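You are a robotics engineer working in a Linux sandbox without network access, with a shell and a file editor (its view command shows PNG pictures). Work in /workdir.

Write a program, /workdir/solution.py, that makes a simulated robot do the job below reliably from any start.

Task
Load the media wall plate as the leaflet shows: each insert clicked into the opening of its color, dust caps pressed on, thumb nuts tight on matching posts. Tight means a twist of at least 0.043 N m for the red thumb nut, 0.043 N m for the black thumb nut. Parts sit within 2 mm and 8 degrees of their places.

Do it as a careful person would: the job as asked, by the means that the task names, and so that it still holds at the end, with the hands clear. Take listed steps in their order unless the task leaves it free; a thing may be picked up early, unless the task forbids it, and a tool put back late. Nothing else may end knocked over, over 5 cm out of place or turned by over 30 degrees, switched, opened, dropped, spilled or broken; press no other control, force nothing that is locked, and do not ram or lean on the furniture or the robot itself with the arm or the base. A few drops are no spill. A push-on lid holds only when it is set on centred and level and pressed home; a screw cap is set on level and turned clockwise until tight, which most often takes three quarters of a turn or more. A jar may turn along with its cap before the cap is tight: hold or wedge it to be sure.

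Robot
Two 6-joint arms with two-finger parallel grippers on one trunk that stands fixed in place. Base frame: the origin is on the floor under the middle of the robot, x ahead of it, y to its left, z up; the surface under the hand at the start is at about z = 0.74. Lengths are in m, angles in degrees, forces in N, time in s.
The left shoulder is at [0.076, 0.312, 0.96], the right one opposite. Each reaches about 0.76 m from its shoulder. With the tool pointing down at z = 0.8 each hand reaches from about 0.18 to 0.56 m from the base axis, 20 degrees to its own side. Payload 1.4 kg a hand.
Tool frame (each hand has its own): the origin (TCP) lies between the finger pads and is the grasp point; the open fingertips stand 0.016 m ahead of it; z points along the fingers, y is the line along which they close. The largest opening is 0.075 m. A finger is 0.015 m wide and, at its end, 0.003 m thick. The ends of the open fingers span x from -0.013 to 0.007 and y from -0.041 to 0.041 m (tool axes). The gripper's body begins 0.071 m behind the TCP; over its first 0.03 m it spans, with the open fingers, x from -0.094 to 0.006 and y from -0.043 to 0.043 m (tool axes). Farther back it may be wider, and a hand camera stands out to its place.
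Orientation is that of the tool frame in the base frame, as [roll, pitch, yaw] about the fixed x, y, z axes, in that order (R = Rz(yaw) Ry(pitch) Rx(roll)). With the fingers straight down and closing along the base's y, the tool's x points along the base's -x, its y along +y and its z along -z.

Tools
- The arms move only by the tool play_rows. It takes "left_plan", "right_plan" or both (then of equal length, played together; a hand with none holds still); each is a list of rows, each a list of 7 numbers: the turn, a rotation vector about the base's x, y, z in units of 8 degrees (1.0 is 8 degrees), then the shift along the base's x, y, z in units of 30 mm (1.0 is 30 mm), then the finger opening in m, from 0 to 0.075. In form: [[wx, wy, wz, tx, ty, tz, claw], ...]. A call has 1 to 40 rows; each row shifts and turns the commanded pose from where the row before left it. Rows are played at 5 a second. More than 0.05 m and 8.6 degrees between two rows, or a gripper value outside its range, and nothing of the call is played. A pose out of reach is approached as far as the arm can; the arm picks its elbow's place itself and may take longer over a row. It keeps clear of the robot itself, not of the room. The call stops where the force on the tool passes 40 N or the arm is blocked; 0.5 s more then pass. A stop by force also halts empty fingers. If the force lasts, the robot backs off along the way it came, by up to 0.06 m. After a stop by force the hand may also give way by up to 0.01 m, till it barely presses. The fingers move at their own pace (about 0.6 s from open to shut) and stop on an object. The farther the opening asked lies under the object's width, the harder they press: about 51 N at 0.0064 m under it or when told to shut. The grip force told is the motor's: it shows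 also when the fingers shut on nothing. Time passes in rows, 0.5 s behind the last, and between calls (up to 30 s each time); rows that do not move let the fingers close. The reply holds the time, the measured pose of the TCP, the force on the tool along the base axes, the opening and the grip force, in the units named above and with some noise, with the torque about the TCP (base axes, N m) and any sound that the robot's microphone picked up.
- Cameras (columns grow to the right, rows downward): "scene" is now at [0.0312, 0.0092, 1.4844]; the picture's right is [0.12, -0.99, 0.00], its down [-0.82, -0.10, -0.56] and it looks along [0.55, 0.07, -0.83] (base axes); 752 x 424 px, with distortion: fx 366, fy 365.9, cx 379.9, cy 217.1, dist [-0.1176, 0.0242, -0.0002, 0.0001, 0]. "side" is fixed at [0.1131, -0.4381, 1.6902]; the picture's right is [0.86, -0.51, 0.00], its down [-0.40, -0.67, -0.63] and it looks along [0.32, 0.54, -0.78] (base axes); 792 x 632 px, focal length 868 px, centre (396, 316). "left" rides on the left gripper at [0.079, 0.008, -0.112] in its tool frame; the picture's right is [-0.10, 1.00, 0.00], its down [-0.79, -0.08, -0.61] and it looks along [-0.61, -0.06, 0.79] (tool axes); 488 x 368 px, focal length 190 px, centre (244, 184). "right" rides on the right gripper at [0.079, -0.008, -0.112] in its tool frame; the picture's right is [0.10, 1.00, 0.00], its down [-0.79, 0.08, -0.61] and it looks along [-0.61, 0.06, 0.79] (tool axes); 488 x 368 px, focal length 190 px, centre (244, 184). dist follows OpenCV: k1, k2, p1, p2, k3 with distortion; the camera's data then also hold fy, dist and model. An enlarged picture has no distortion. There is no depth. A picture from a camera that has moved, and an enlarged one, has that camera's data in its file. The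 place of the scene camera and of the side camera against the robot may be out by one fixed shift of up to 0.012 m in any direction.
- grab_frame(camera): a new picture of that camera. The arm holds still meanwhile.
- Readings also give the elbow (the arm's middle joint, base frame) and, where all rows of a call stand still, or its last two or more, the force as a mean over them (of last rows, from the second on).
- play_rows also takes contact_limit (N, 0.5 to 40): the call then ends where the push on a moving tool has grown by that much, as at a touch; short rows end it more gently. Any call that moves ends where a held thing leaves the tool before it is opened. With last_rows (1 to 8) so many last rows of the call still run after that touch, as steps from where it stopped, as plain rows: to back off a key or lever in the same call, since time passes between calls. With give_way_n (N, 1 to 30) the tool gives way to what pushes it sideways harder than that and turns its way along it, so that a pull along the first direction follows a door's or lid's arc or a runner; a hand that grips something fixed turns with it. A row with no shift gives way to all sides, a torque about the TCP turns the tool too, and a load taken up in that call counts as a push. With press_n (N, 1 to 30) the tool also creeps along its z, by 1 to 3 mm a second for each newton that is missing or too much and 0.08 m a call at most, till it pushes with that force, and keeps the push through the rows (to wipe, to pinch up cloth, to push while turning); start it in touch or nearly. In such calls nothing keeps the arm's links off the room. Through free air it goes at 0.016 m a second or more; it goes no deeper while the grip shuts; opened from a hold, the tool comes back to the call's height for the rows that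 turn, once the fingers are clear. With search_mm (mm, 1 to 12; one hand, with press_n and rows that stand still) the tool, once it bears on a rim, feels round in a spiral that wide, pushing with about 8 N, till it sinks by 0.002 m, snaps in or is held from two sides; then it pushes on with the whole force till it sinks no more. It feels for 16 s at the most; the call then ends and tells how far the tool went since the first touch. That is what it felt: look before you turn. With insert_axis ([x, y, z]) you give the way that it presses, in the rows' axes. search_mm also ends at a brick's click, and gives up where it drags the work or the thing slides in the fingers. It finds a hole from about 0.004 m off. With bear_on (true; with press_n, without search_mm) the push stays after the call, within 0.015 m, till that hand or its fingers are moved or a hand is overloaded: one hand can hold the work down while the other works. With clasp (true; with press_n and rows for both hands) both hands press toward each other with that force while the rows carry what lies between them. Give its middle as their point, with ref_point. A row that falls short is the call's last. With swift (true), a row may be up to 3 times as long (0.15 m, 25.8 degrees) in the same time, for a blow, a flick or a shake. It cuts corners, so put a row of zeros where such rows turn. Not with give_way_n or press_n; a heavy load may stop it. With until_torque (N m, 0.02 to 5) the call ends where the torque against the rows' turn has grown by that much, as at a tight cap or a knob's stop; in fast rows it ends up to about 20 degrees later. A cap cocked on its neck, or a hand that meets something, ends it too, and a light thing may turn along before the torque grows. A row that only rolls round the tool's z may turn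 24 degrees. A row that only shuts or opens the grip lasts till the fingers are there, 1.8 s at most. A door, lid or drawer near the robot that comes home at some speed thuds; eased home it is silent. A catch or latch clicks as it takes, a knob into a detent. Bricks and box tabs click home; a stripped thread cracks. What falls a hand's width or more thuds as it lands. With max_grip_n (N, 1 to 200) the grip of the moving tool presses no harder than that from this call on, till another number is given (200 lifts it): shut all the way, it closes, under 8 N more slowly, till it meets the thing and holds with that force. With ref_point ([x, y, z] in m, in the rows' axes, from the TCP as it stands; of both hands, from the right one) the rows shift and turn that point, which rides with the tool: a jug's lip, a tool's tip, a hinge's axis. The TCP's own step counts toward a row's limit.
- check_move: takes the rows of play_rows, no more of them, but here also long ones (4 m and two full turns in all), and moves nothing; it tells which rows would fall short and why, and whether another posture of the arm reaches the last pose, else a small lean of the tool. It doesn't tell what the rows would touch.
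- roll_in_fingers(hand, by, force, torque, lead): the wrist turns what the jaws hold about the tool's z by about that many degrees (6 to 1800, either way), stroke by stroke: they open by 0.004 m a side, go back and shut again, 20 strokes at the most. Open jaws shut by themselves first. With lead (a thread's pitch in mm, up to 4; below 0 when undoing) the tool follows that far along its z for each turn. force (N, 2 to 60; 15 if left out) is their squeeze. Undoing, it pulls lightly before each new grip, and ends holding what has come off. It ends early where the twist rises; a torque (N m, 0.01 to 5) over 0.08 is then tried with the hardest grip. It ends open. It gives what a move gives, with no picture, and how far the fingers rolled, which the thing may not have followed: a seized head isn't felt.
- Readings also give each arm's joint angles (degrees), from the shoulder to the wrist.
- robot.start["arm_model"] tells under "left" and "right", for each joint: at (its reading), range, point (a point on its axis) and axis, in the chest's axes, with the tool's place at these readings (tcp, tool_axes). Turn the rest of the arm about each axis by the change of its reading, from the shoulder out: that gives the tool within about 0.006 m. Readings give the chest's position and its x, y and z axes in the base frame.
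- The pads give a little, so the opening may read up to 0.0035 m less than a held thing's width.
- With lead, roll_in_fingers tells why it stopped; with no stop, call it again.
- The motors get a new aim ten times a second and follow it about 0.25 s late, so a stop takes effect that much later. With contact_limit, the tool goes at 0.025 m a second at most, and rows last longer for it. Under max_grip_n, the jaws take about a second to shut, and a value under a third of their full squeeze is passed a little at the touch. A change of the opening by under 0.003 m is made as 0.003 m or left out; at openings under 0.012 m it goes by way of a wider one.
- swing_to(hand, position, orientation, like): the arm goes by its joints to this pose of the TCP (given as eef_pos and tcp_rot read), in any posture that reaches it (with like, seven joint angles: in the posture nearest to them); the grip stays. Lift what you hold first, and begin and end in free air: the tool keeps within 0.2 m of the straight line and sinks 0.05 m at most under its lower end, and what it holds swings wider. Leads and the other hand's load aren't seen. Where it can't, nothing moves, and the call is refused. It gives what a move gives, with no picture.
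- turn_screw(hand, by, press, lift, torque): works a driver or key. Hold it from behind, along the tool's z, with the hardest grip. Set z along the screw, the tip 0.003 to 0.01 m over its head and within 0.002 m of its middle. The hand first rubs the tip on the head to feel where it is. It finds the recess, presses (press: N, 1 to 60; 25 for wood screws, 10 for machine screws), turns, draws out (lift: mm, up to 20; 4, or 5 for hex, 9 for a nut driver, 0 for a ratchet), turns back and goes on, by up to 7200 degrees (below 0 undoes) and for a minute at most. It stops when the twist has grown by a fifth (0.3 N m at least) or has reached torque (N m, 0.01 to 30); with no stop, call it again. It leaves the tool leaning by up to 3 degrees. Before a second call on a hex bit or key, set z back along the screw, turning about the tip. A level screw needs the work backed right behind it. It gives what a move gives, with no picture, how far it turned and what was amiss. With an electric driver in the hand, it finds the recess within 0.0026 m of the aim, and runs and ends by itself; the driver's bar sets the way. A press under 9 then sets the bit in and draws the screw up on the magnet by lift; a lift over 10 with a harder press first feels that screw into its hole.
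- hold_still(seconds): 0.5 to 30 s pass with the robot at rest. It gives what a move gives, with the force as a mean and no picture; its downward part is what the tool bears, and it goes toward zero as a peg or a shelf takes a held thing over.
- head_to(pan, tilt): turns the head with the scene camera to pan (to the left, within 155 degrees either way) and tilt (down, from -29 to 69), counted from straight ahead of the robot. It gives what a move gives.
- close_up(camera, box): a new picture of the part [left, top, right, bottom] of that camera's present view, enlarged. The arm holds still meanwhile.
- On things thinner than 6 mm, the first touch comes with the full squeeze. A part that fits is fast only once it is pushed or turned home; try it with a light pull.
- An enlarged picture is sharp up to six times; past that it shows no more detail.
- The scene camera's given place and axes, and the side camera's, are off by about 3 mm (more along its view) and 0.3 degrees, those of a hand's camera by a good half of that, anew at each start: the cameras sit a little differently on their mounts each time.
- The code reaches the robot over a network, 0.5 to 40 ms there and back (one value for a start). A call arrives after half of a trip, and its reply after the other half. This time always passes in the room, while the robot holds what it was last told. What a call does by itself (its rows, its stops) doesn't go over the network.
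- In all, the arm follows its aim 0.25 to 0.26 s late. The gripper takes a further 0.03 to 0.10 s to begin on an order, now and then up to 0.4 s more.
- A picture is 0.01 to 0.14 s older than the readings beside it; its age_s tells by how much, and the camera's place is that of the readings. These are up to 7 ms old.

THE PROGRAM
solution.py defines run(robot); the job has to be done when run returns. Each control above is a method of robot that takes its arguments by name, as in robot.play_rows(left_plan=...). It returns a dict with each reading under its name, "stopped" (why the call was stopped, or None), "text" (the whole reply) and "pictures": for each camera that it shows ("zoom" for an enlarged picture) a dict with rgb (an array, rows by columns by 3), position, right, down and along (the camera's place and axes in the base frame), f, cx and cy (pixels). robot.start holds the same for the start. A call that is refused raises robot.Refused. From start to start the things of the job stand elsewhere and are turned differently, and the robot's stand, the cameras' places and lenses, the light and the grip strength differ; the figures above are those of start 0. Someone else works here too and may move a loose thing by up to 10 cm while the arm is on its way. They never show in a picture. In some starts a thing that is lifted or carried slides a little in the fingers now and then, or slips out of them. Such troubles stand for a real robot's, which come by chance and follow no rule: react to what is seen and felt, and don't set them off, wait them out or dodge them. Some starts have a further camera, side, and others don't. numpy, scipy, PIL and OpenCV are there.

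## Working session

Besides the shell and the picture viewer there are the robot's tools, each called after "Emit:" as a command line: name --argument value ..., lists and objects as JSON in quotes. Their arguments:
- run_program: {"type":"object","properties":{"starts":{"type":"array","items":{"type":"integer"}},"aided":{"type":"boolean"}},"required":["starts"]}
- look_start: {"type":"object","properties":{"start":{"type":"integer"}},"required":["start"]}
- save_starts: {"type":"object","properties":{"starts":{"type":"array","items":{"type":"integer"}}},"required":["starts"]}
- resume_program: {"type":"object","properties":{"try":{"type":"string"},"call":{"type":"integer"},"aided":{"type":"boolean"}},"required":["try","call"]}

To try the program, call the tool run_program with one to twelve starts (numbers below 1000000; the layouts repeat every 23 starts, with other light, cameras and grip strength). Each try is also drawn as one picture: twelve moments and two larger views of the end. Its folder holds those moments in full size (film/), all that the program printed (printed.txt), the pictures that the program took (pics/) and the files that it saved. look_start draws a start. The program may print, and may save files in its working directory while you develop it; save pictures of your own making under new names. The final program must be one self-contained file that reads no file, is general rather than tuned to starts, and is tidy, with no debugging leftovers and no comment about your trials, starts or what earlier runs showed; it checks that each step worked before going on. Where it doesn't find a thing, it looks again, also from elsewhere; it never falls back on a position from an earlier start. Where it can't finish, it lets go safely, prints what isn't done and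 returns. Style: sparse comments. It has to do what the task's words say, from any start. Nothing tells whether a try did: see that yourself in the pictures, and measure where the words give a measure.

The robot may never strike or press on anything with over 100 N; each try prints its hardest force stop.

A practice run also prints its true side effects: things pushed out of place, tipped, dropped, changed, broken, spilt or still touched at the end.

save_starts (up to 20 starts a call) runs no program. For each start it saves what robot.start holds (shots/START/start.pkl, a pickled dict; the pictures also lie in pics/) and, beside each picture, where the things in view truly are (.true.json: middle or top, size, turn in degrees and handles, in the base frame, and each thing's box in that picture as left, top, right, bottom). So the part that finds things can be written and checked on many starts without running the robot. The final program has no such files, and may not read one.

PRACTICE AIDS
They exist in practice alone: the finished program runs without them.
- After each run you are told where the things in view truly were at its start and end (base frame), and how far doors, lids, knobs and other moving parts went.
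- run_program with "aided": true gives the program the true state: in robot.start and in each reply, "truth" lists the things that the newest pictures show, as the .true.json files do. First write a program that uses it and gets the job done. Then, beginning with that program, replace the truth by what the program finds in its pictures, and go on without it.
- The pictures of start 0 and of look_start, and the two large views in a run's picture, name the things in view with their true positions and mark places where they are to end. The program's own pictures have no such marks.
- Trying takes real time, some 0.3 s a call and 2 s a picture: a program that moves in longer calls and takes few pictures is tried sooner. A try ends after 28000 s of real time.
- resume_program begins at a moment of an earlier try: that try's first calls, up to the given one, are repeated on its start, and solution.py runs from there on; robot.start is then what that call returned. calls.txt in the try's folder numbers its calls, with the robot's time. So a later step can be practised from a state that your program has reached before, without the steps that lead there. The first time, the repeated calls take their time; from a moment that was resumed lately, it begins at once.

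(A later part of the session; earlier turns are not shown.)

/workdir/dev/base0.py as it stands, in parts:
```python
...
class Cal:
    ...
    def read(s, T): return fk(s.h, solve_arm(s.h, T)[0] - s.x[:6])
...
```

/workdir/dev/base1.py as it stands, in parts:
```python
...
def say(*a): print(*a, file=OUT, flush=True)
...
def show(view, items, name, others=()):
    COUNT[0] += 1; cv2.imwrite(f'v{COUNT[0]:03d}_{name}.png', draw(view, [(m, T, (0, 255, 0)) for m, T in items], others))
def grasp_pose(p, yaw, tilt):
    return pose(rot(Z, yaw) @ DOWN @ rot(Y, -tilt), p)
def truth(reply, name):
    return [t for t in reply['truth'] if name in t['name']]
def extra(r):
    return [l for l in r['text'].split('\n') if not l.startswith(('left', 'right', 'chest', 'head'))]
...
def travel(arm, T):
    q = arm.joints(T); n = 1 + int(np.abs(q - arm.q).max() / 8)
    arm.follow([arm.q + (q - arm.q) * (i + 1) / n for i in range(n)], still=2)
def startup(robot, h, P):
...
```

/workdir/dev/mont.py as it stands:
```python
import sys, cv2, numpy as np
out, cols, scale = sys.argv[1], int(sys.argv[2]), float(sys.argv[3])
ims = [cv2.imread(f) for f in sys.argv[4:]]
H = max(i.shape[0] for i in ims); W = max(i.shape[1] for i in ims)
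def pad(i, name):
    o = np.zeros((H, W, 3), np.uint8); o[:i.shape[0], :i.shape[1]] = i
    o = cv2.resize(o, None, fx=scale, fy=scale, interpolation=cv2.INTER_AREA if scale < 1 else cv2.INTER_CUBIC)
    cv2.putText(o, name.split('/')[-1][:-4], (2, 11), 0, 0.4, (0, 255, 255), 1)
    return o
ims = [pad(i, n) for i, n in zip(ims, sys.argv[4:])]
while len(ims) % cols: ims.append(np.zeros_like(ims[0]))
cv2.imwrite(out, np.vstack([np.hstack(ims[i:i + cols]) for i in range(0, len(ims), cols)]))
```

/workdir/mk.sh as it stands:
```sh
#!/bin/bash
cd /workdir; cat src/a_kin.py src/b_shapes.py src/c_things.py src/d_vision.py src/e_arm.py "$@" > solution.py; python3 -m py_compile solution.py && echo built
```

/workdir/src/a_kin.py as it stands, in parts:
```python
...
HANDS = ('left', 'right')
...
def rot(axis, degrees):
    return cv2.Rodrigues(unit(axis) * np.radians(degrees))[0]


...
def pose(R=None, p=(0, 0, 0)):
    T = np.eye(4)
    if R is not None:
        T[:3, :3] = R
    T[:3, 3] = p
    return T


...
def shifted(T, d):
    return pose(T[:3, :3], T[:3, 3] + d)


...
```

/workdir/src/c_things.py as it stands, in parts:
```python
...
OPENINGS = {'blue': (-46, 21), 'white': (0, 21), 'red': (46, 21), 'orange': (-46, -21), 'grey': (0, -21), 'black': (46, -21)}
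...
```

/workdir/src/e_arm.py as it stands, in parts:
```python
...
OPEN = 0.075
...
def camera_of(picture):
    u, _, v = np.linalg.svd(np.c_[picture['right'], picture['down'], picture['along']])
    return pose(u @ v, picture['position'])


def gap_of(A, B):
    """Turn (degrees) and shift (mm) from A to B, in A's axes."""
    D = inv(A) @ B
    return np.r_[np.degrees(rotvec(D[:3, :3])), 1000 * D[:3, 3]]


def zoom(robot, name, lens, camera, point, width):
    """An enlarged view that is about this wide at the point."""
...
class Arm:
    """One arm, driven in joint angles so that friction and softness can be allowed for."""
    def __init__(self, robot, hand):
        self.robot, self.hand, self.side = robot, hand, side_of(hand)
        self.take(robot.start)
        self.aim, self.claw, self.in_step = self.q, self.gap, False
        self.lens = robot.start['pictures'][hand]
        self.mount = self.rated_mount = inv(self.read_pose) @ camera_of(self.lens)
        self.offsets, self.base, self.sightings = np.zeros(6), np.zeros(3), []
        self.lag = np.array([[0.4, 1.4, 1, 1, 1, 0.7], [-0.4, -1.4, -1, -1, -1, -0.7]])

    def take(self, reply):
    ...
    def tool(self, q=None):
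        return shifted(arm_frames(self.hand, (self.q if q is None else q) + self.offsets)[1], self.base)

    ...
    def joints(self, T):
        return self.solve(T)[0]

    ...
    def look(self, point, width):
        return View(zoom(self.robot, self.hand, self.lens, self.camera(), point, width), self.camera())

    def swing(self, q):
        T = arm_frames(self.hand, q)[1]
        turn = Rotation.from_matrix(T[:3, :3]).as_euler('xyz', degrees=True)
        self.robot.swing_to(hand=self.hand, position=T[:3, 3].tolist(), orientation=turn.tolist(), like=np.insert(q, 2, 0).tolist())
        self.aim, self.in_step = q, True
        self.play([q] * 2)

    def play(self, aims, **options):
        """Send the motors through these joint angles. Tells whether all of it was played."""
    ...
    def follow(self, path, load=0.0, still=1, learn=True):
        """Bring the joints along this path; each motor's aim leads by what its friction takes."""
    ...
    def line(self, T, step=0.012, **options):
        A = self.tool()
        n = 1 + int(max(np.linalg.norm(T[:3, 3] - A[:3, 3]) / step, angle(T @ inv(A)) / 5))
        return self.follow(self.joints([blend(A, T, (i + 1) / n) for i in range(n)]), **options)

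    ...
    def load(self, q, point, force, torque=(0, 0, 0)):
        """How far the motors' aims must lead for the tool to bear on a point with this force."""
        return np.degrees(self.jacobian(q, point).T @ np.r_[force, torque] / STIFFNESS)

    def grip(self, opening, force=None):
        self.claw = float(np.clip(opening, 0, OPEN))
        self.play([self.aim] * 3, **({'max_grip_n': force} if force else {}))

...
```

```bash
cd /workdir && for s in 1 24; do grep -v "^pre\|^at\|^grip\|^pulse.*[0-9]']$" runs/013_start$s/out.txt | sed "s/'size': [^]]*], //g; s/'name': //" | cut -c1-150; echo; done;  python3 dev/mont.py /tmp/a.png 4 0.95 runs/013_start1/v00[3489]*.png runs/013_start1/v01[1-4]*.png
```

```text
scene 0.7311464754367393 [ -0.05   0.03  -0.04 -11.88   0.73   2.07]
fingers right 0.69 [-2.78  1.05  1.28]
cal [-0.64  0.38 -0.39  1.29  1.39  3.1 ] [-1.14  2.17 -1.95] lag [ 0.37  1.38  0.89  1.    1.04  0.77 -0.4  -1.7  -0.76 -1.09 -1.04 -0.76]
held 0.48 [-0.28 -0.74  0.47 -0.72  3.34 -0.19]
align 0.62 [-2.82 -1.03  0.  ] 7.2 [-0.37  0.21  0.87] 31.1
two views 0.67 [0. 0. 0. 0. 0. 0.] 0.0 0.0
align 0.6 [-0.18 -0.    0.  ] 4.0 [-0.17  0.54  0.2 ] 35.0
rod in [ 0.05  0.23  0.05 -1.08  0.07 14.06] [1.4 0.  1.5]
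set [-0.18  0.31  0.61 -0.28  1.   10.97] [ 0.3  0.1 -0.4]
sunk [-0.56 -0.09  0.59  0.85 -0.49  6.35] [-1.3 -1.2  1.4]
low [-0.76 -0.1   0.69  0.41 -1.6   4.93] [-2.1 -1.5  6.1]
pulse 9 True [-0.86 -0.18  0.83 -0.54 -1.16 -2.5 ] [-0.7  0.2  4.5] ['t: 42.7', 'heard: snap']
[{'black speaker post', 'centre': [0.526, -0.039, 0.783], 'yaw': -95.0, 'tilt': 0, 'foot_top_z': [0.759, 0.806]}, {'name': 'black thumb nut', 'centre'
held 0.42 [-0.44 -0.62 -0.18 -0.04 -0.71  0.11]
align 0.61 [-2.11 -0.4   0.  ] 9.4 [ 0.24 -0.17  0.21] 66.1
two views 0.65 [0.1  0.09 0.   1.9  0.86 0.04] 0.0 0.6133645671968402
align 0.58 [0.68 2.23 0.  ] 3.0 [0.37 0.   1.05] 67.1
align 0.55 [-0.14  0.29  0.  ] 2.5 [ 0.62  0.76 -1.  ] 70.4
sunk [ 0.92  0.98 -0.85  0.41  0.86 -0.82] [-3.5 -0.9  1.3] ['t: 71.9']
turned 0 [-0.13  1.33  0.81 -4.94  1.05 -5.6 ] [-2.1 -2.7  1.6] [0.03 0.02 0.01] 0.0151 ['t: 76.1']
eased [ 0.04  1.14  0.53 -3.91  1.17 -4.29] [ 0.06 -0.07  0.81]
[{'black thumb nut', 'centre': [0.526, -0.039, 0.808], 'yaw': -114.0, 'tilt': 0, 'foot_top_z': [0.8, 0.816]}]
turned 1 [ 0.13  0.95  0.79 -5.62  1.11 -2.65] [-3.4 -2.1  2.2] [0.01 0.03 0.02] 0.0148 ['t: 92.5']
[{'black thumb nut', 'centre': [0.526, -0.039, 0.808], 'yaw': 170.0, 'tilt': 0, 'foot_top_z': [0.8, 0.816]}]
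turned 2 [ 0.06  0.84  0.73 -4.06  1.09 -1.66] [-2.4 -1.5  2.1] [-0.06  0.01 -0.01] 0.0141 ['t: 107.4']
[{'black thumb nut', 'centre': [0.526, -0.039, 0.808], 'yaw': 89.0, 'tilt': 0, 'foot_top_z': [0.8, 0.816]}]
turned 3 [ 0.1   0.24  0.45 -2.44  1.15  0.61] [-2.3 -2.1  2.1] [ 0.01 -0.03  0.03] 0.0145 ['t: 122.4']
[{'black thumb nut', 'centre': [0.526, -0.039, 0.807], 'yaw': 6.0, 'tilt': 0, 'foot_top_z': [0.799, 0.815]}]
turned 4 [-0.27  1.02  0.8  -6.09  0.77 -1.33] [-2.9 -1.9  2.3] [0.   0.05 0.03] 0.0141 ['t: 136.9']
[{'black thumb nut', 'centre': [0.526, -0.039, 0.807], 'yaw': -90.0, 'tilt': 0, 'foot_top_z': [0.799, 0.815]}]
turned 5 [ 0.    0.53  0.68 -4.58  1.11  2.3 ] [-2.6 -1.1  3.4] [ 0.01  0.01 -0.01] 0.0138 ['t: 152.0']
[{'black thumb nut', 'centre': [0.526, -0.039, 0.807], 'yaw': -178.0, 'tilt': 0, 'foot_top_z': [0.799, 0.815]}]
turned 6 [ 0.09  0.44  0.74 -4.54  0.83  0.2 ] [-3.  -1.1  2.7] [0.02 0.01 0.02] 0.0148 ['t: 166.4']
[{'black thumb nut', 'centre': [0.526, -0.039, 0.807], 'yaw': 103.0, 'tilt': 0, 'foot_top_z': [0.799, 0.815]}]
turned 7 [-0.04  1.14  0.87 -5.63  0.74  0.83] [-3.4 -2.   2.3] [0.05 0.   0.06] 0.0141 ['t: 180.7']
[{'black thumb nut', 'centre': [0.526, -0.039, 0.806], 'yaw': 38.0, 'tilt': 0, 'foot_top_z': [0.798, 0.814]}]
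turned 8 [ 0.32  0.55  0.52 -3.92  0.95  3.08] [-2.5 -0.9  1.5] [ 0.01 -0.01  0.03] 0.0138 ['t: 195.1']
[{'black thumb nut', 'centre': [0.526, -0.039, 0.806], 'yaw': -43.0, 'tilt': 0, 'foot_top_z': [0.798, 0.814]}]

scene 0.7317267662782909 [-0.18 -0.01 -0.17 -3.73  6.06  3.22]
fingers right 0.79 [-0.88  2.25  0.21]
cal [-0.39  0.41 -0.13  1.04  1.29  3.16] [ 0.24 -0.22 -0.83] lag [ 0.26  1.76  0.7   1.27  1.01  0.77 -0.4  -1.68 -1.39 -0.77 -1.07 -0.74]
held 0.52 [-0.23  0.05  1.75 -1.17  3.1  -0.5 ]
align 0.69 [-1.84  0.52  0.  ] 6.4 [-0.11  0.35  0.55] 32.5
two views 0.67 [0. 0. 0. 0. 0. 0.] 0.0 0.0
align 0.64 [-0.01 -1.07  0.  ] 3.5 [ 0.09 -0.26  0.47] 36.5
align 0.66 [-0.14 -0.    0.  ] 3.4 [ 0.03  0.42 -0.46] 38.0
rod in [ 0.12 -0.19  0.24  0.66 -0.91 13.36] [-1.1  0.8  1.2]
set [ 0.6  -0.02  0.67 -1.69  0.88 13.98] [-0.2 -1.1  0.3]
sunk [ 0.02 -0.42  0.65 -0.5  -1.1   7.14] [-1.2 -0.4  2.1]
low [-0.18 -0.43  0.75 -0.28 -1.56  5.81] [-2.5 -0.8  6.8]
pulse 18 False [-0.29 -0.27  0.87 -1.12 -1.82 -1.11] [-0.6 -0.5  4.2] ['t: 51.5', 'heard: snap', 'stops so far: 1, the hardest at 40 N', 'stopped in r
[{'black speaker post', 'centre': [0.526, -0.039, 0.783], 'yaw': -95.0, 'tilt': 0, 'foot_top_z': [0.759, 0.806]}, {'name': 'black thumb nut', 'centre'
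held 0.43 [-0.48 -0.89 -0.   -2.09  0.28  0.47]
align 0.7 [-1.72 -0.19  0.  ] 11.9 [0.05 0.04 0.42] 75.8
two views 0.65 [-0.12 -0.02  0.    3.39  2.   -0.28] 0.0 0.47175259894002247
align 0.66 [-1.53  3.55  0.  ] 4.6 [0.29 0.7  0.57] 79.7
align 0.63 [-0.09 -0.98  0.  ] 3.6 [-0.37  1.76 -0.47] 84.1
align 0.65 [0.09 0.15 0.  ] 3.9 [-0.81  1.38  0.99] 88.1
sunk [-0.59  1.6   1.18  0.93  0.82  0.97] [-2.3 -0.6  1.7] ['t: 89.6', 'stops so far: 1, the hardest at 40 N']
turned 0 [-0.17  0.64  0.3  -2.46 -0.04  0.34] [-2.3 -1.9  2.8] [0.06 0.03 0.02] 0.0151 ['t: 94.0', 'stops so far: 1, the hardest at 40 N']
eased [ 0.07  0.54 -0.01 -1.48  0.22  1.64] [ 0.65  0.52 -0.02]
[{'black thumb nut', 'centre': [0.526, -0.039, 0.808], 'yaw': -115.0, 'tilt': 0, 'foot_top_z': [0.8, 0.816]}]
turned 1 [ 0.47  0.58  0.48 -1.73  0.73 -0.5 ] [-1.4 -1.7  1.1] [-0.02  0.03  0.04] 0.014 ['t: 111.0', 'stops so far: 1, the hardest at 40 N']
[{'black thumb nut', 'centre': [0.526, -0.039, 0.808], 'yaw': 177.0, 'tilt': 0, 'foot_top_z': [0.8, 0.816]}]
turned 2 [0.24 0.26 0.31 0.08 0.86 1.91] [-2.3 -0.9  2. ] [-0.01 -0.01  0.05] 0.0137 ['t: 125.5', 'stops so far: 1, the hardest at 40 N']
[{'black thumb nut', 'centre': [0.526, -0.039, 0.808], 'yaw': 98.0, 'tilt': 0, 'foot_top_z': [0.8, 0.816]}]
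turned 3 [ 0.31  0.66  0.36 -1.65  0.84  2.6 ] [-2.  -1.8  2. ] [0.04 0.01 0.02] 0.014 ['t: 140.3', 'stops so far: 1, the hardest at 40 N']
[{'black thumb nut', 'centre': [0.526, -0.039, 0.808], 'yaw': 9.0, 'tilt': 0, 'foot_top_z': [0.8, 0.816]}]
turned 4 [ 0.19 -1.07 -0.71  5.83 -1.22  6.09] [ 0.1 -0.8  0.3] [0.01 0.04 0.02] 0.0 ['t: 156.1', 'stops so far: 1, the hardest at 40 N', 'stopped in 
[{'black thumb nut', 'centre': [0.526, -0.039, 0.807], 'yaw': -72.0, 'tilt': 0, 'foot_top_z': [0.799, 0.815]}]
turned 5 [ 0.07  0.56  0.48 -1.5   0.49  2.81] [-2.7 -2.   2.2] [-0.05 -0.05  0.03] 0.0137 ['t: 171.0', 'stops so far: 1, the hardest at 40 N']
[{'black thumb nut', 'centre': [0.526, -0.039, 0.807], 'yaw': -142.0, 'tilt': 0, 'foot_top_z': [0.799, 0.815]}]
turned 6 [-0.08  0.44  0.17 -1.23  0.95  2.73] [-2.3 -1.6  2.3] [0.03 0.04 0.08] 0.0137 ['t: 185.7', 'stops so far: 1, the hardest at 40 N']
[{'black thumb nut', 'centre': [0.526, -0.039, 0.807], 'yaw': 139.0, 'tilt': 0, 'foot_top_z': [0.799, 0.815]}]
turned 7 [ 0.07  0.65  0.38 -1.35  0.78  2.  ] [-2.7 -2.4  1.9] [ 0.01 -0.03  0.02] 0.014 ['t: 200.4', 'stops so far: 1, the hardest at 40 N']
[{'black thumb nut', 'centre': [0.526, -0.039, 0.807], 'yaw': 51.0, 'tilt': 0, 'foot_top_z': [0.799, 0.815]}]
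turned 8 [ 0.16  0.46  0.54 -1.53  1.16  2.81] [-1.5 -1.9  2.9] [0.01 0.03 0.05] 0.0137 ['t: 215.2', 'stops so far: 1, the hardest at 40 N']
[{'black thumb nut', 'centre': [0.526, -0.039, 0.807], 'yaw': -36.0, 'tilt': 0, 'foot_top_z': [0.799, 0.815]}]
turned 9 [ 0.23  0.67  0.59 -1.98  1.02  2.5 ] [-2.  -1.7  2.2] [ 0.03 -0.02  0.05] 0.0137 ['t: 230.1', 'stops so far: 1, the hardest at 40 N']
[{'black thumb nut', 'centre': [0.526, -0.039, 0.806], 'yaw': -125.0, 'tilt': 0, 'foot_top_z': [0.798, 0.814]}]
turned 10 [ 0.06  0.87  0.87 -3.53  0.31  1.81] [-3.7 -1.7  3.3] [-0.05  0.03  0.02] 0.0148 ['t: 244.7', 'stops so far: 1, the hardest at 40 N']
[{'black thumb nut', 'centre': [0.526, -0.039, 0.806], 'yaw': 153.0, 'tilt': 0, 'foot_top_z': [0.798, 0.814]}]
turned 11 [ 0.48  0.38  0.58 -0.7   0.52  0.1 ] [-1.4 -1.6  1.9] [-0.01 -0.02  0.07] 0.014 ['t: 259.1', 'stops so far: 1, the hardest at 40 N']
[{'black thumb nut', 'centre': [0.526, -0.039, 0.806], 'yaw': 79.0, 'tilt': 0, 'foot_top_z': [0.798, 0.814]}]
```

View /tmp/a.png

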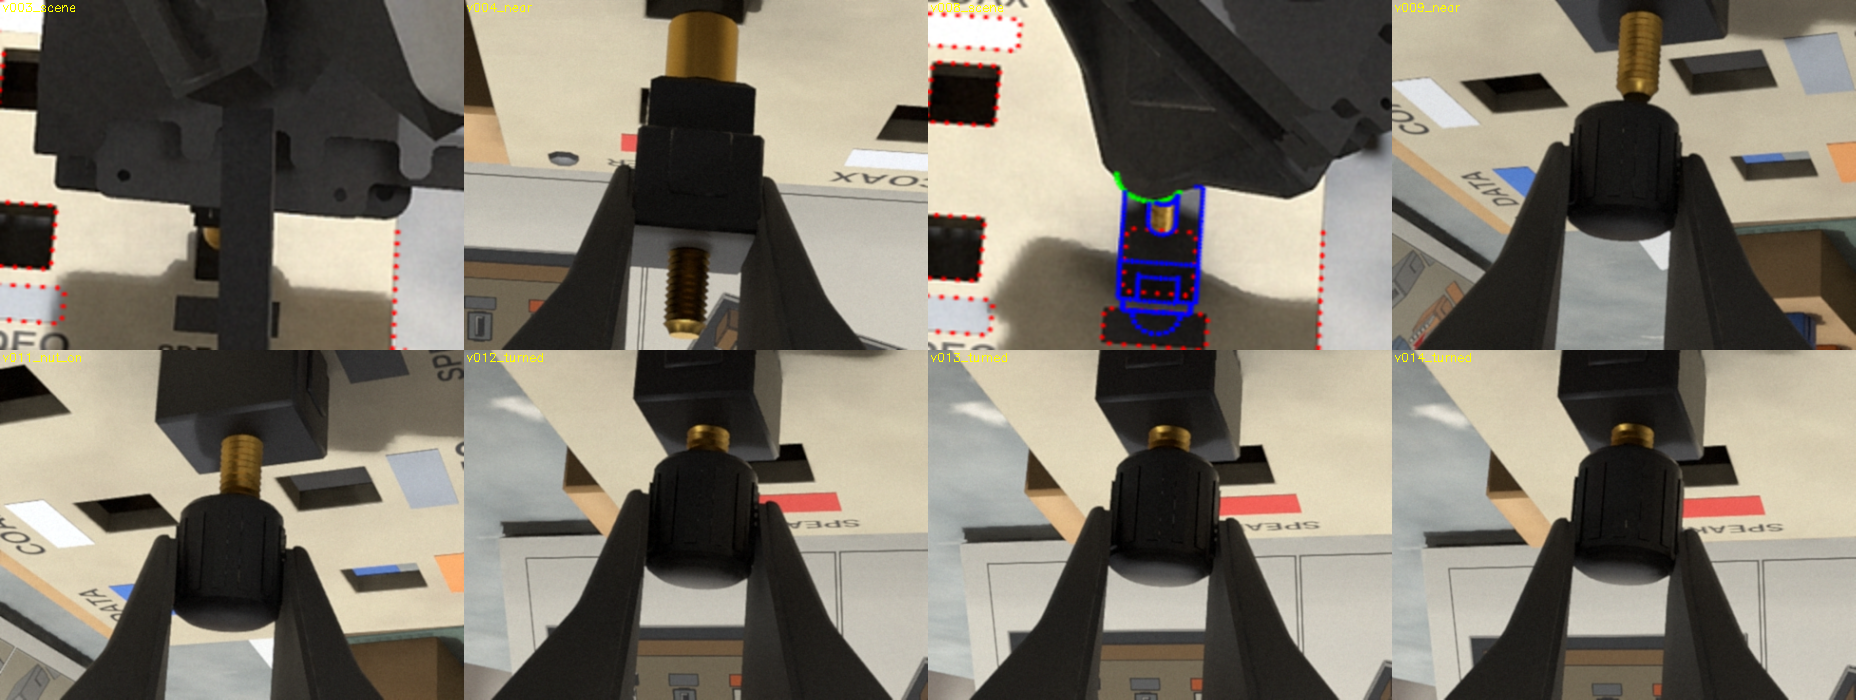

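```bash
cd /workdir
tail -3 runs/013_start1/calls.txt; tail -2 runs/013_start24/calls.txt
cat > dev/e9.py <<'E'
def run(robot):
    t = truth(robot.grab_frame(camera='scene'), 'holder')[0]; P = pose(rot(Z, t['yaw']), (*t['centre'][:2], 0.78))
    arm = startup(robot, 'right', P); seat = P @ pose(None, (*np.array(OPENINGS['black']) / 1000, 0))
    def nut(): 
        t = truth(robot.grab_frame(camera='scene'), 'black thumb'); return (t[0]['centre'][2], t[0]['yaw']) if t else None
    z = nut()[0] - 0.008; yaws = np.linspace(80, -25, 16)
    def path(z): return arm.joints([grasp_pose((*seat[:2, 3], z + 0.0115), y, 40) @ pose(None, (0, 0, -0.008)) for y in yaws])
    arm.claw = 0.036; travel(arm, shifted(arm.tool(path(z)[0]), [0, 0, 0.05])); arm.line(arm.tool(path(z)[0]))
    for k, force in enumerate([10] * 19 + [6, 6, 15, 15, 25, 25, 200, 200]):
        qs = path(max(z - 0.00029 * k, 0.794)); axis = np.array([*seat[:2, 3], 0.805])
        arm.grip(0, force); gap = arm.gap
        arm.follow([q + arm.load(q, axis, (0, 0, -1)) for q in qs[1:]], learn=False)
        e = extra(arm.reply); ts = [arm.torque]; f = arm.force
        if k > 10:
            for i in range(3): arm.play([arm.aim]); ts.append(arm.torque)
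        say(k, force, gap, arm.gap, arm.reply['right_grip_force'], f, np.array(ts)[:, 2], gap_of(arm.tool(qs[-1]), arm.tool()), e, end='') if 0 else say(k, force, gap, arm.gap, arm.reply['right_grip_force'], f, np.array(ts)[:, 2], gap_of(arm.tool(qs[-1]), arm.tool()), e[:1] + [x for x in e if 'heard' in x or 'stopped' in x])
        arm.claw = 0.036; arm.play([arm.aim, arm.q])
        if k > 10 or k % 4 == 0: say('     ', nut())
        arm.follow(qs[-2::-1], learn=False, still=0)
    arm.line(shifted(arm.tool(), [0, 0, 0.06])); show(arm.look(seat[:3, 3], 0.06), [], 'end')
E
./mk.sh dev/base1.py dev/base2.py dev/e9.py
```

```text
148 205.5 s play_rows
149 206.8 s play_rows
150 208.6 s play_rows
194 270.8 s play_rows
195 272.8 s play_rows
built
```

Emit:
resume_program --try "013_start24" --call 195 --aided true

```text
start 24: the program crashed; ended at 273 s after 1 calls; force stops 1, the hardest at 40 N; side effects: none; picture: runs/014_start24/film.png
truly, at the start (base frame, m): wall plate holder middle [0.551, 0.005, 0.76], turned -94.0 degrees; grey video coupler middle [0.572, 0.3, 0.783], turned -90.0 degrees; orange data jack middle [0.572, 0.25, 0.782], turned -90.0 degrees; blue data jack middle [0.572, 0.2, 0.782], turned -90.0 degrees; black speaker post middle [0.572, -0.16, 0.778], turned -90.0 degrees; white coax coupler middle [0.469, -0.2, 0.748], turned 82.0 degrees; red speaker post middle [0.439, -0.173, 0.748], turned -95.0 degrees; dust cap middle [0.604, 0.165, 0.752], turned -148.0 degrees; dust cap middle [0.49, 0.215, 0.758], turned 37.0 degrees; red thumb nut middle [0.526, -0.2, 0.76], turned -124.0 degrees; black thumb nut middle [0.51, -0.24, 0.76], turned -90.0 degrees; jack parts board middle [0.54, 0.25, 0.758],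 turned -90.0 degrees
truly, at the end (base frame, m): wall plate holder middle [0.551, 0.005, 0.76], turned -94.0 degrees; grey video coupler middle [0.572, 0.3, 0.783], turned -90.0 degrees; orange data jack middle [0.572, 0.25, 0.782], turned -90.0 degrees; blue data jack middle [0.572, 0.2, 0.782], turned -90.0 degrees; black speaker post middle [0.526, -0.039, 0.783], turned -95.0 degrees; white coax coupler middle [0.469, -0.2, 0.748], turned 81.0 degrees; red speaker post middle [0.439, -0.173, 0.748], turned -95.0 degrees; dust cap middle [0.604, 0.165, 0.752], turned -148.0 degrees; dust cap middle [0.49, 0.215, 0.758], turned 37.0 degrees; red thumb nut middle [0.525, -0.2, 0.76], turned -123.0 degrees; black thumb nut middle [0.526, -0.039, 0.806], turned 87.0 degrees; post parts board middle [0.539, -0.21, 0.758], turned -90.0 degrees; wall plate leaflet middle [0.79, 0.039, 0.873], turned -94.0 degrees; jack parts board middle [0.54, 0.25, 0.758], turned -90.0 degrees
Traceback (most recent call last):
  File "solution.py", line 763, in run
    arm = startup(robot, 'right', P); seat = P @ pose(None, (*np.array(OPENINGS['black']) / 1000, 0))
  File "solution.py", line 683, in startup
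    arm = Arm(robot, h); sd = arm.side
  File "solution.py", line 520, in __init__
    self.lens = robot.start['pictures'][hand]
                ~~~~~~~~~~~~~~~~~~~~~~~^^^^^^
KeyError: 'right'
```

```bash
cd /workdir; cat runs/014*/out.txt | cut -c1-190
```

```text
(no output)
```

```bash
cd /workdir && python3 - <<'E'
s=open('src/e_arm.py').read()
s=s.replace("self.take(robot.start)\n","self.take(robot.hold_still(seconds=0.5))\n").replace("self.lens = robot.start['pictures'][hand]","self.lens = robot.grab_frame(camera=hand)['pictures'][hand]")
open('src/e_arm.py','w').write(s)
E
./mk.sh dev/base1.py dev/base2.py dev/e9.py
```

```text
built
```

Emit:
resume_program --try "013_start24" --call 195 --aided true

```text
start 24: the program ran to its end; ended at 704 s after 192 calls; force stops 0; side effects: none; picture: runs/015_start24/film.png
truly, at the start (base frame, m): wall plate holder middle [0.551, 0.005, 0.76], turned -94.0 degrees; grey video coupler middle [0.572, 0.3, 0.783], turned -90.0 degrees; orange data jack middle [0.572, 0.25, 0.782], turned -90.0 degrees; blue data jack middle [0.572, 0.2, 0.782], turned -90.0 degrees; black speaker post middle [0.572, -0.16, 0.778], turned -90.0 degrees; white coax coupler middle [0.469, -0.2, 0.748], turned 82.0 degrees; red speaker post middle [0.439, -0.173, 0.748], turned -95.0 degrees; dust cap middle [0.604, 0.165, 0.752], turned -148.0 degrees; dust cap middle [0.49, 0.215, 0.758], turned 37.0 degrees; red thumb nut middle [0.526, -0.2, 0.76], turned -124.0 degrees; black thumb nut middle [0.51, -0.24, 0.76], turned -90.0 degrees; jack parts board middle [0.54, 0.25, 0.758], turned -90.0 degrees
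truly, at the end (base frame, m): wall plate holder middle [0.55, 0.005, 0.76], turned -95.0 degrees; grey video coupler middle [0.572, 0.3, 0.783], turned -90.0 degrees; orange data jack middle [0.572, 0.25, 0.782], turned -90.0 degrees; blue data jack middle [0.572, 0.2, 0.782], turned -90.0 degrees; black speaker post middle [0.525, -0.039, 0.783], turned -96.0 degrees; white coax coupler middle [0.469, -0.2, 0.748], turned 81.0 degrees; red speaker post middle [0.439, -0.173, 0.748], turned -95.0 degrees; dust cap middle [0.604, 0.165, 0.752], turned -148.0 degrees; dust cap middle [0.49, 0.215, 0.758], turned 37.0 degrees; red thumb nut middle [0.525, -0.2, 0.76], turned -123.0 degrees; black thumb nut middle [0.525, -0.039, 0.802], turned -115.0 degrees; post parts board middle [0.539, -0.21, 0.758], turned -90.0 degrees; wall plate leaflet middle [0.79, 0.039, 0.873], turned -94.0 degrees; jack parts board middle [0.54, 0.25, 0.758], turned -90.0 degrees
```

```bash
cd /workdir; cat runs/015*/out.txt | cut -c1-170
```

```text
fingers right 0.73 [-1.28  1.58  1.03]
cal [-0.42  0.58 -0.45  1.24  1.37  3.2 ] [ 0.28 -0.03 -1.33] lag [ 0.34  1.64  1.04  1.31  1.17  0.84 -0.4  -1.7  -1.19 -1.14 -1.07 -0.97]
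0 10 0.0148 0.014 8.4 [-1.9 -2.9  1.4] [0.08] [ 0.18 -0.53  0.   -2.28 -0.8   0.62] ['t: 302.3']
      (0.806, -4.0)
1 10 0.0151 0.0148 11.5 [-2.3 -2.   1.6] [0.01] [-0.14 -0.41 -0.15 -1.62 -0.69 -1.21] ['t: 316.4']
2 10 0.0151 0.0151 7.5 [-3.2 -1.9  1.9] [0.05] [-0.05 -0.02 -0.31 -0.04 -0.92 -1.23] ['t: 330.0']
3 10 0.014 0.014 11.2 [-2.3 -1.3  1. ] [0.] [-0.34 -0.31 -0.15 -0.   -1.01 -2.28] ['t: 343.8']
4 10 0.0148 0.0148 11.9 [-3.1 -2.2  1.6] [0.05] [-0.06 -0.13 -0.31 -0.36 -1.15 -2.78] ['t: 357.9']
      (0.804, -59.0)
5 10 0.0151 0.0151 8.0 [-2.1 -2.1  2.2] [0.03] [-0.24 -0.21  0.08 -0.53 -1.03 -2.21] ['t: 371.6']
6 10 0.014 0.014 12.2 [-1.8 -1.1  1.8] [0.] [-0.4  -0.1   0.   -0.66 -0.93 -3.12] ['t: 385.4']
7 10 0.0148 0.014 7.9 [-2.2 -2.2  1.2] [0.06] [-0.09 -0.52 -0.07 -2.14 -0.93 -2.67] ['t: 399.5']
8 10 0.0148 0.0148 11.8 [-2.2 -1.7  1.4] [0.05] [-0.23 -0.32 -0.38 -0.87 -1.06 -3.46] ['t: 413.6']
      (0.803, -106.0)
9 10 0.0148 0.0148 11.3 [-3.  -2.7  2.3] [0.04] [-0.11 -0.22  0.   -1.73 -1.07 -3.77] ['t: 427.8']
10 10 0.014 0.014 12.7 [-2.7 -2.7  2.4] [0.04] [-0.24 -0.31 -0.15 -0.19 -0.93 -2.56] ['t: 441.6']
11 10 0.0148 0.0148 11.8 [-2.6 -0.9  1.9] [0.04 0.01 0.06 0.03] [-0.03 -0.53  0.23 -0.28 -1.26 -3.42] ['t: 455.7']
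      (0.802, -59.0)
12 10 0.0151 0.0151 12.6 [-1.5 -2.6  0.9] [0.07 0.06 0.08 0.07] [-0.1  -1.02  0.55 -2.29 -1.14 -1.31] ['t: 471.8']
      (0.802, -115.0)
13 10 0.0144 0.0148 10.5 [-1.5 -2.1  0.6] [0.05 0.05 0.01 0.02] [ 0.27 -1.43  1.   -5.13 -0.83 -0.64] ['t: 487.6']
      (0.802, -115.0)
14 10 0.0144 0.0151 11.6 [-2.7 -2.6  1.5] [0.14 0.06 0.05 0.03] [ 0.   -0.53  0.16 -1.23 -0.89 -3.29] ['t: 504.1']
      (0.802, -115.0)
15 10 0.0144 0.0151 12.2 [-2.7 -0.3  1.9] [0.12 0.1  0.06 0.06] [-0.21 -0.62  0.39 -0.68 -1.14 -3.47] ['t: 520.3']
      (0.802, -115.0)
16 10 0.0144 0.0151 12.3 [-2.  -2.5  0.5] [0.06 0.13 0.06 0.08] [ 0.09 -0.73  0.39 -1.64 -0.91 -3.08] ['t: 536.2']
      (0.802, -115.0)
17 10 0.0144 0.0151 11.6 [-1.4 -2.4  0. ] [0.09 0.06 0.05 0.08] [-0.25 -0.91  0.24 -1.1  -0.98 -2.73] ['t: 552.6']
      (0.802, -115.0)
18 10 0.0144 0.0151 12.2 [-2.9 -2.5  0.9] [0.12 0.08 0.07 0.1 ] [-0.01 -0.73  0.16 -0.69 -0.99 -3.75] ['t: 568.6']
      (0.802, -115.0)
19 6 0.0148 0.0151 8.7 [-2.1 -2.   0.4] [0.1  0.03 0.01 0.03] [ 0.28 -0.75  0.38  0.49 -0.85 -2.95] ['t: 584.4']
      (0.802, -115.0)
20 6 0.0148 0.0151 8.6 [-1.1 -2.4  0.9] [ 0.1   0.07 -0.03  0.01] [ 0.07 -0.84  0.85  0.73 -1.09 -1.96] ['t: 600.4']
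      (0.802, -115.0)
21 15 0.0144 0.0148 13.7 [-0.5 -2.5  0.5] [0.11 0.08 0.04 0.07] [ 0.15 -1.73  1.23 -4.95 -1.14 -1.88] ['t: 616.4']
      (0.802, -115.0)
22 15 0.0144 0.0144 14.6 [-1.8 -1.7  0.4] [0.05 0.09 0.09 0.06] [ 0.18 -1.83  1.38 -5.44 -1.07 -1.47] ['t: 632.3']
      (0.802, -115.0)
23 25 0.014 0.0148 23.9 [-2.1 -2.5  0.7] [0.14 0.03 0.05 0.  ] [ 0.18 -1.14  1.   -1.67 -1.02 -3.49] ['t: 648.0']
      (0.802, -115.0)
24 25 0.014 0.0 37.7 [0.5 0.3 0.2] [-0.03 -0.05  0.01 -0.02] [ -2.08  -3.15  -1.57 -14.15  -2.2   -1.95] ['t: 663.4', 'stopped in row 19 (right hand): the held thing left
      (0.802, -115.0)
25 200 0.0137 0.0144 58.4 [-1.6 -3.4  0.5] [0.35 0.31 0.13 0.09] [-0.26 -0.21 -1.15 -2.06 -0.76  0.24] ['t: 678.4']
      (0.802, -115.0)
26 200 0.0137 0.0144 57.8 [-1.8 -3.4  1.2] [0.33 0.35 0.13 0.17] [-0.66 -0.18 -0.91 -0.68 -1.08  0.42] ['t: 693.1']
      (0.802, -115.0)
```

```bash
cd /workdir
cat > dev/e10.py <<'E'
def run(robot):
    data = {'views': []}
    arms = {h: Arm(robot, h) for h in HANDS}
    for h, arm in arms.items():
        arm.claw = OPEN; arm.swing(arm.joints(grasp_pose((0.2, 0.47 * arm.side, 0.97), 50 * arm.side, 0)))
    robot.head_to(pan=0, tilt=55); r = robot.grab_frame(camera='scene'); lens = r['pictures']['scene']; data['lens'] = lens; data['truth'] = r['truth']
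    for x in (0.63, 0.46):
        for y in (0.36, 0.12, -0.12, -0.34):
            data['views'].append(zoom(robot, 'scene', lens, camera_of(lens), (x, y, 0.75), 0.1))
    data['wide'] = [zoom(robot, 'scene', lens, camera_of(lens), (0.55, y, 0.75), 0.6) for y in (0.22, -0.18)]
    pickle.dump(data, open('data.pkl', 'wb'))
E
./mk.sh dev/base1.py dev/e10.py
```

```text
built
```

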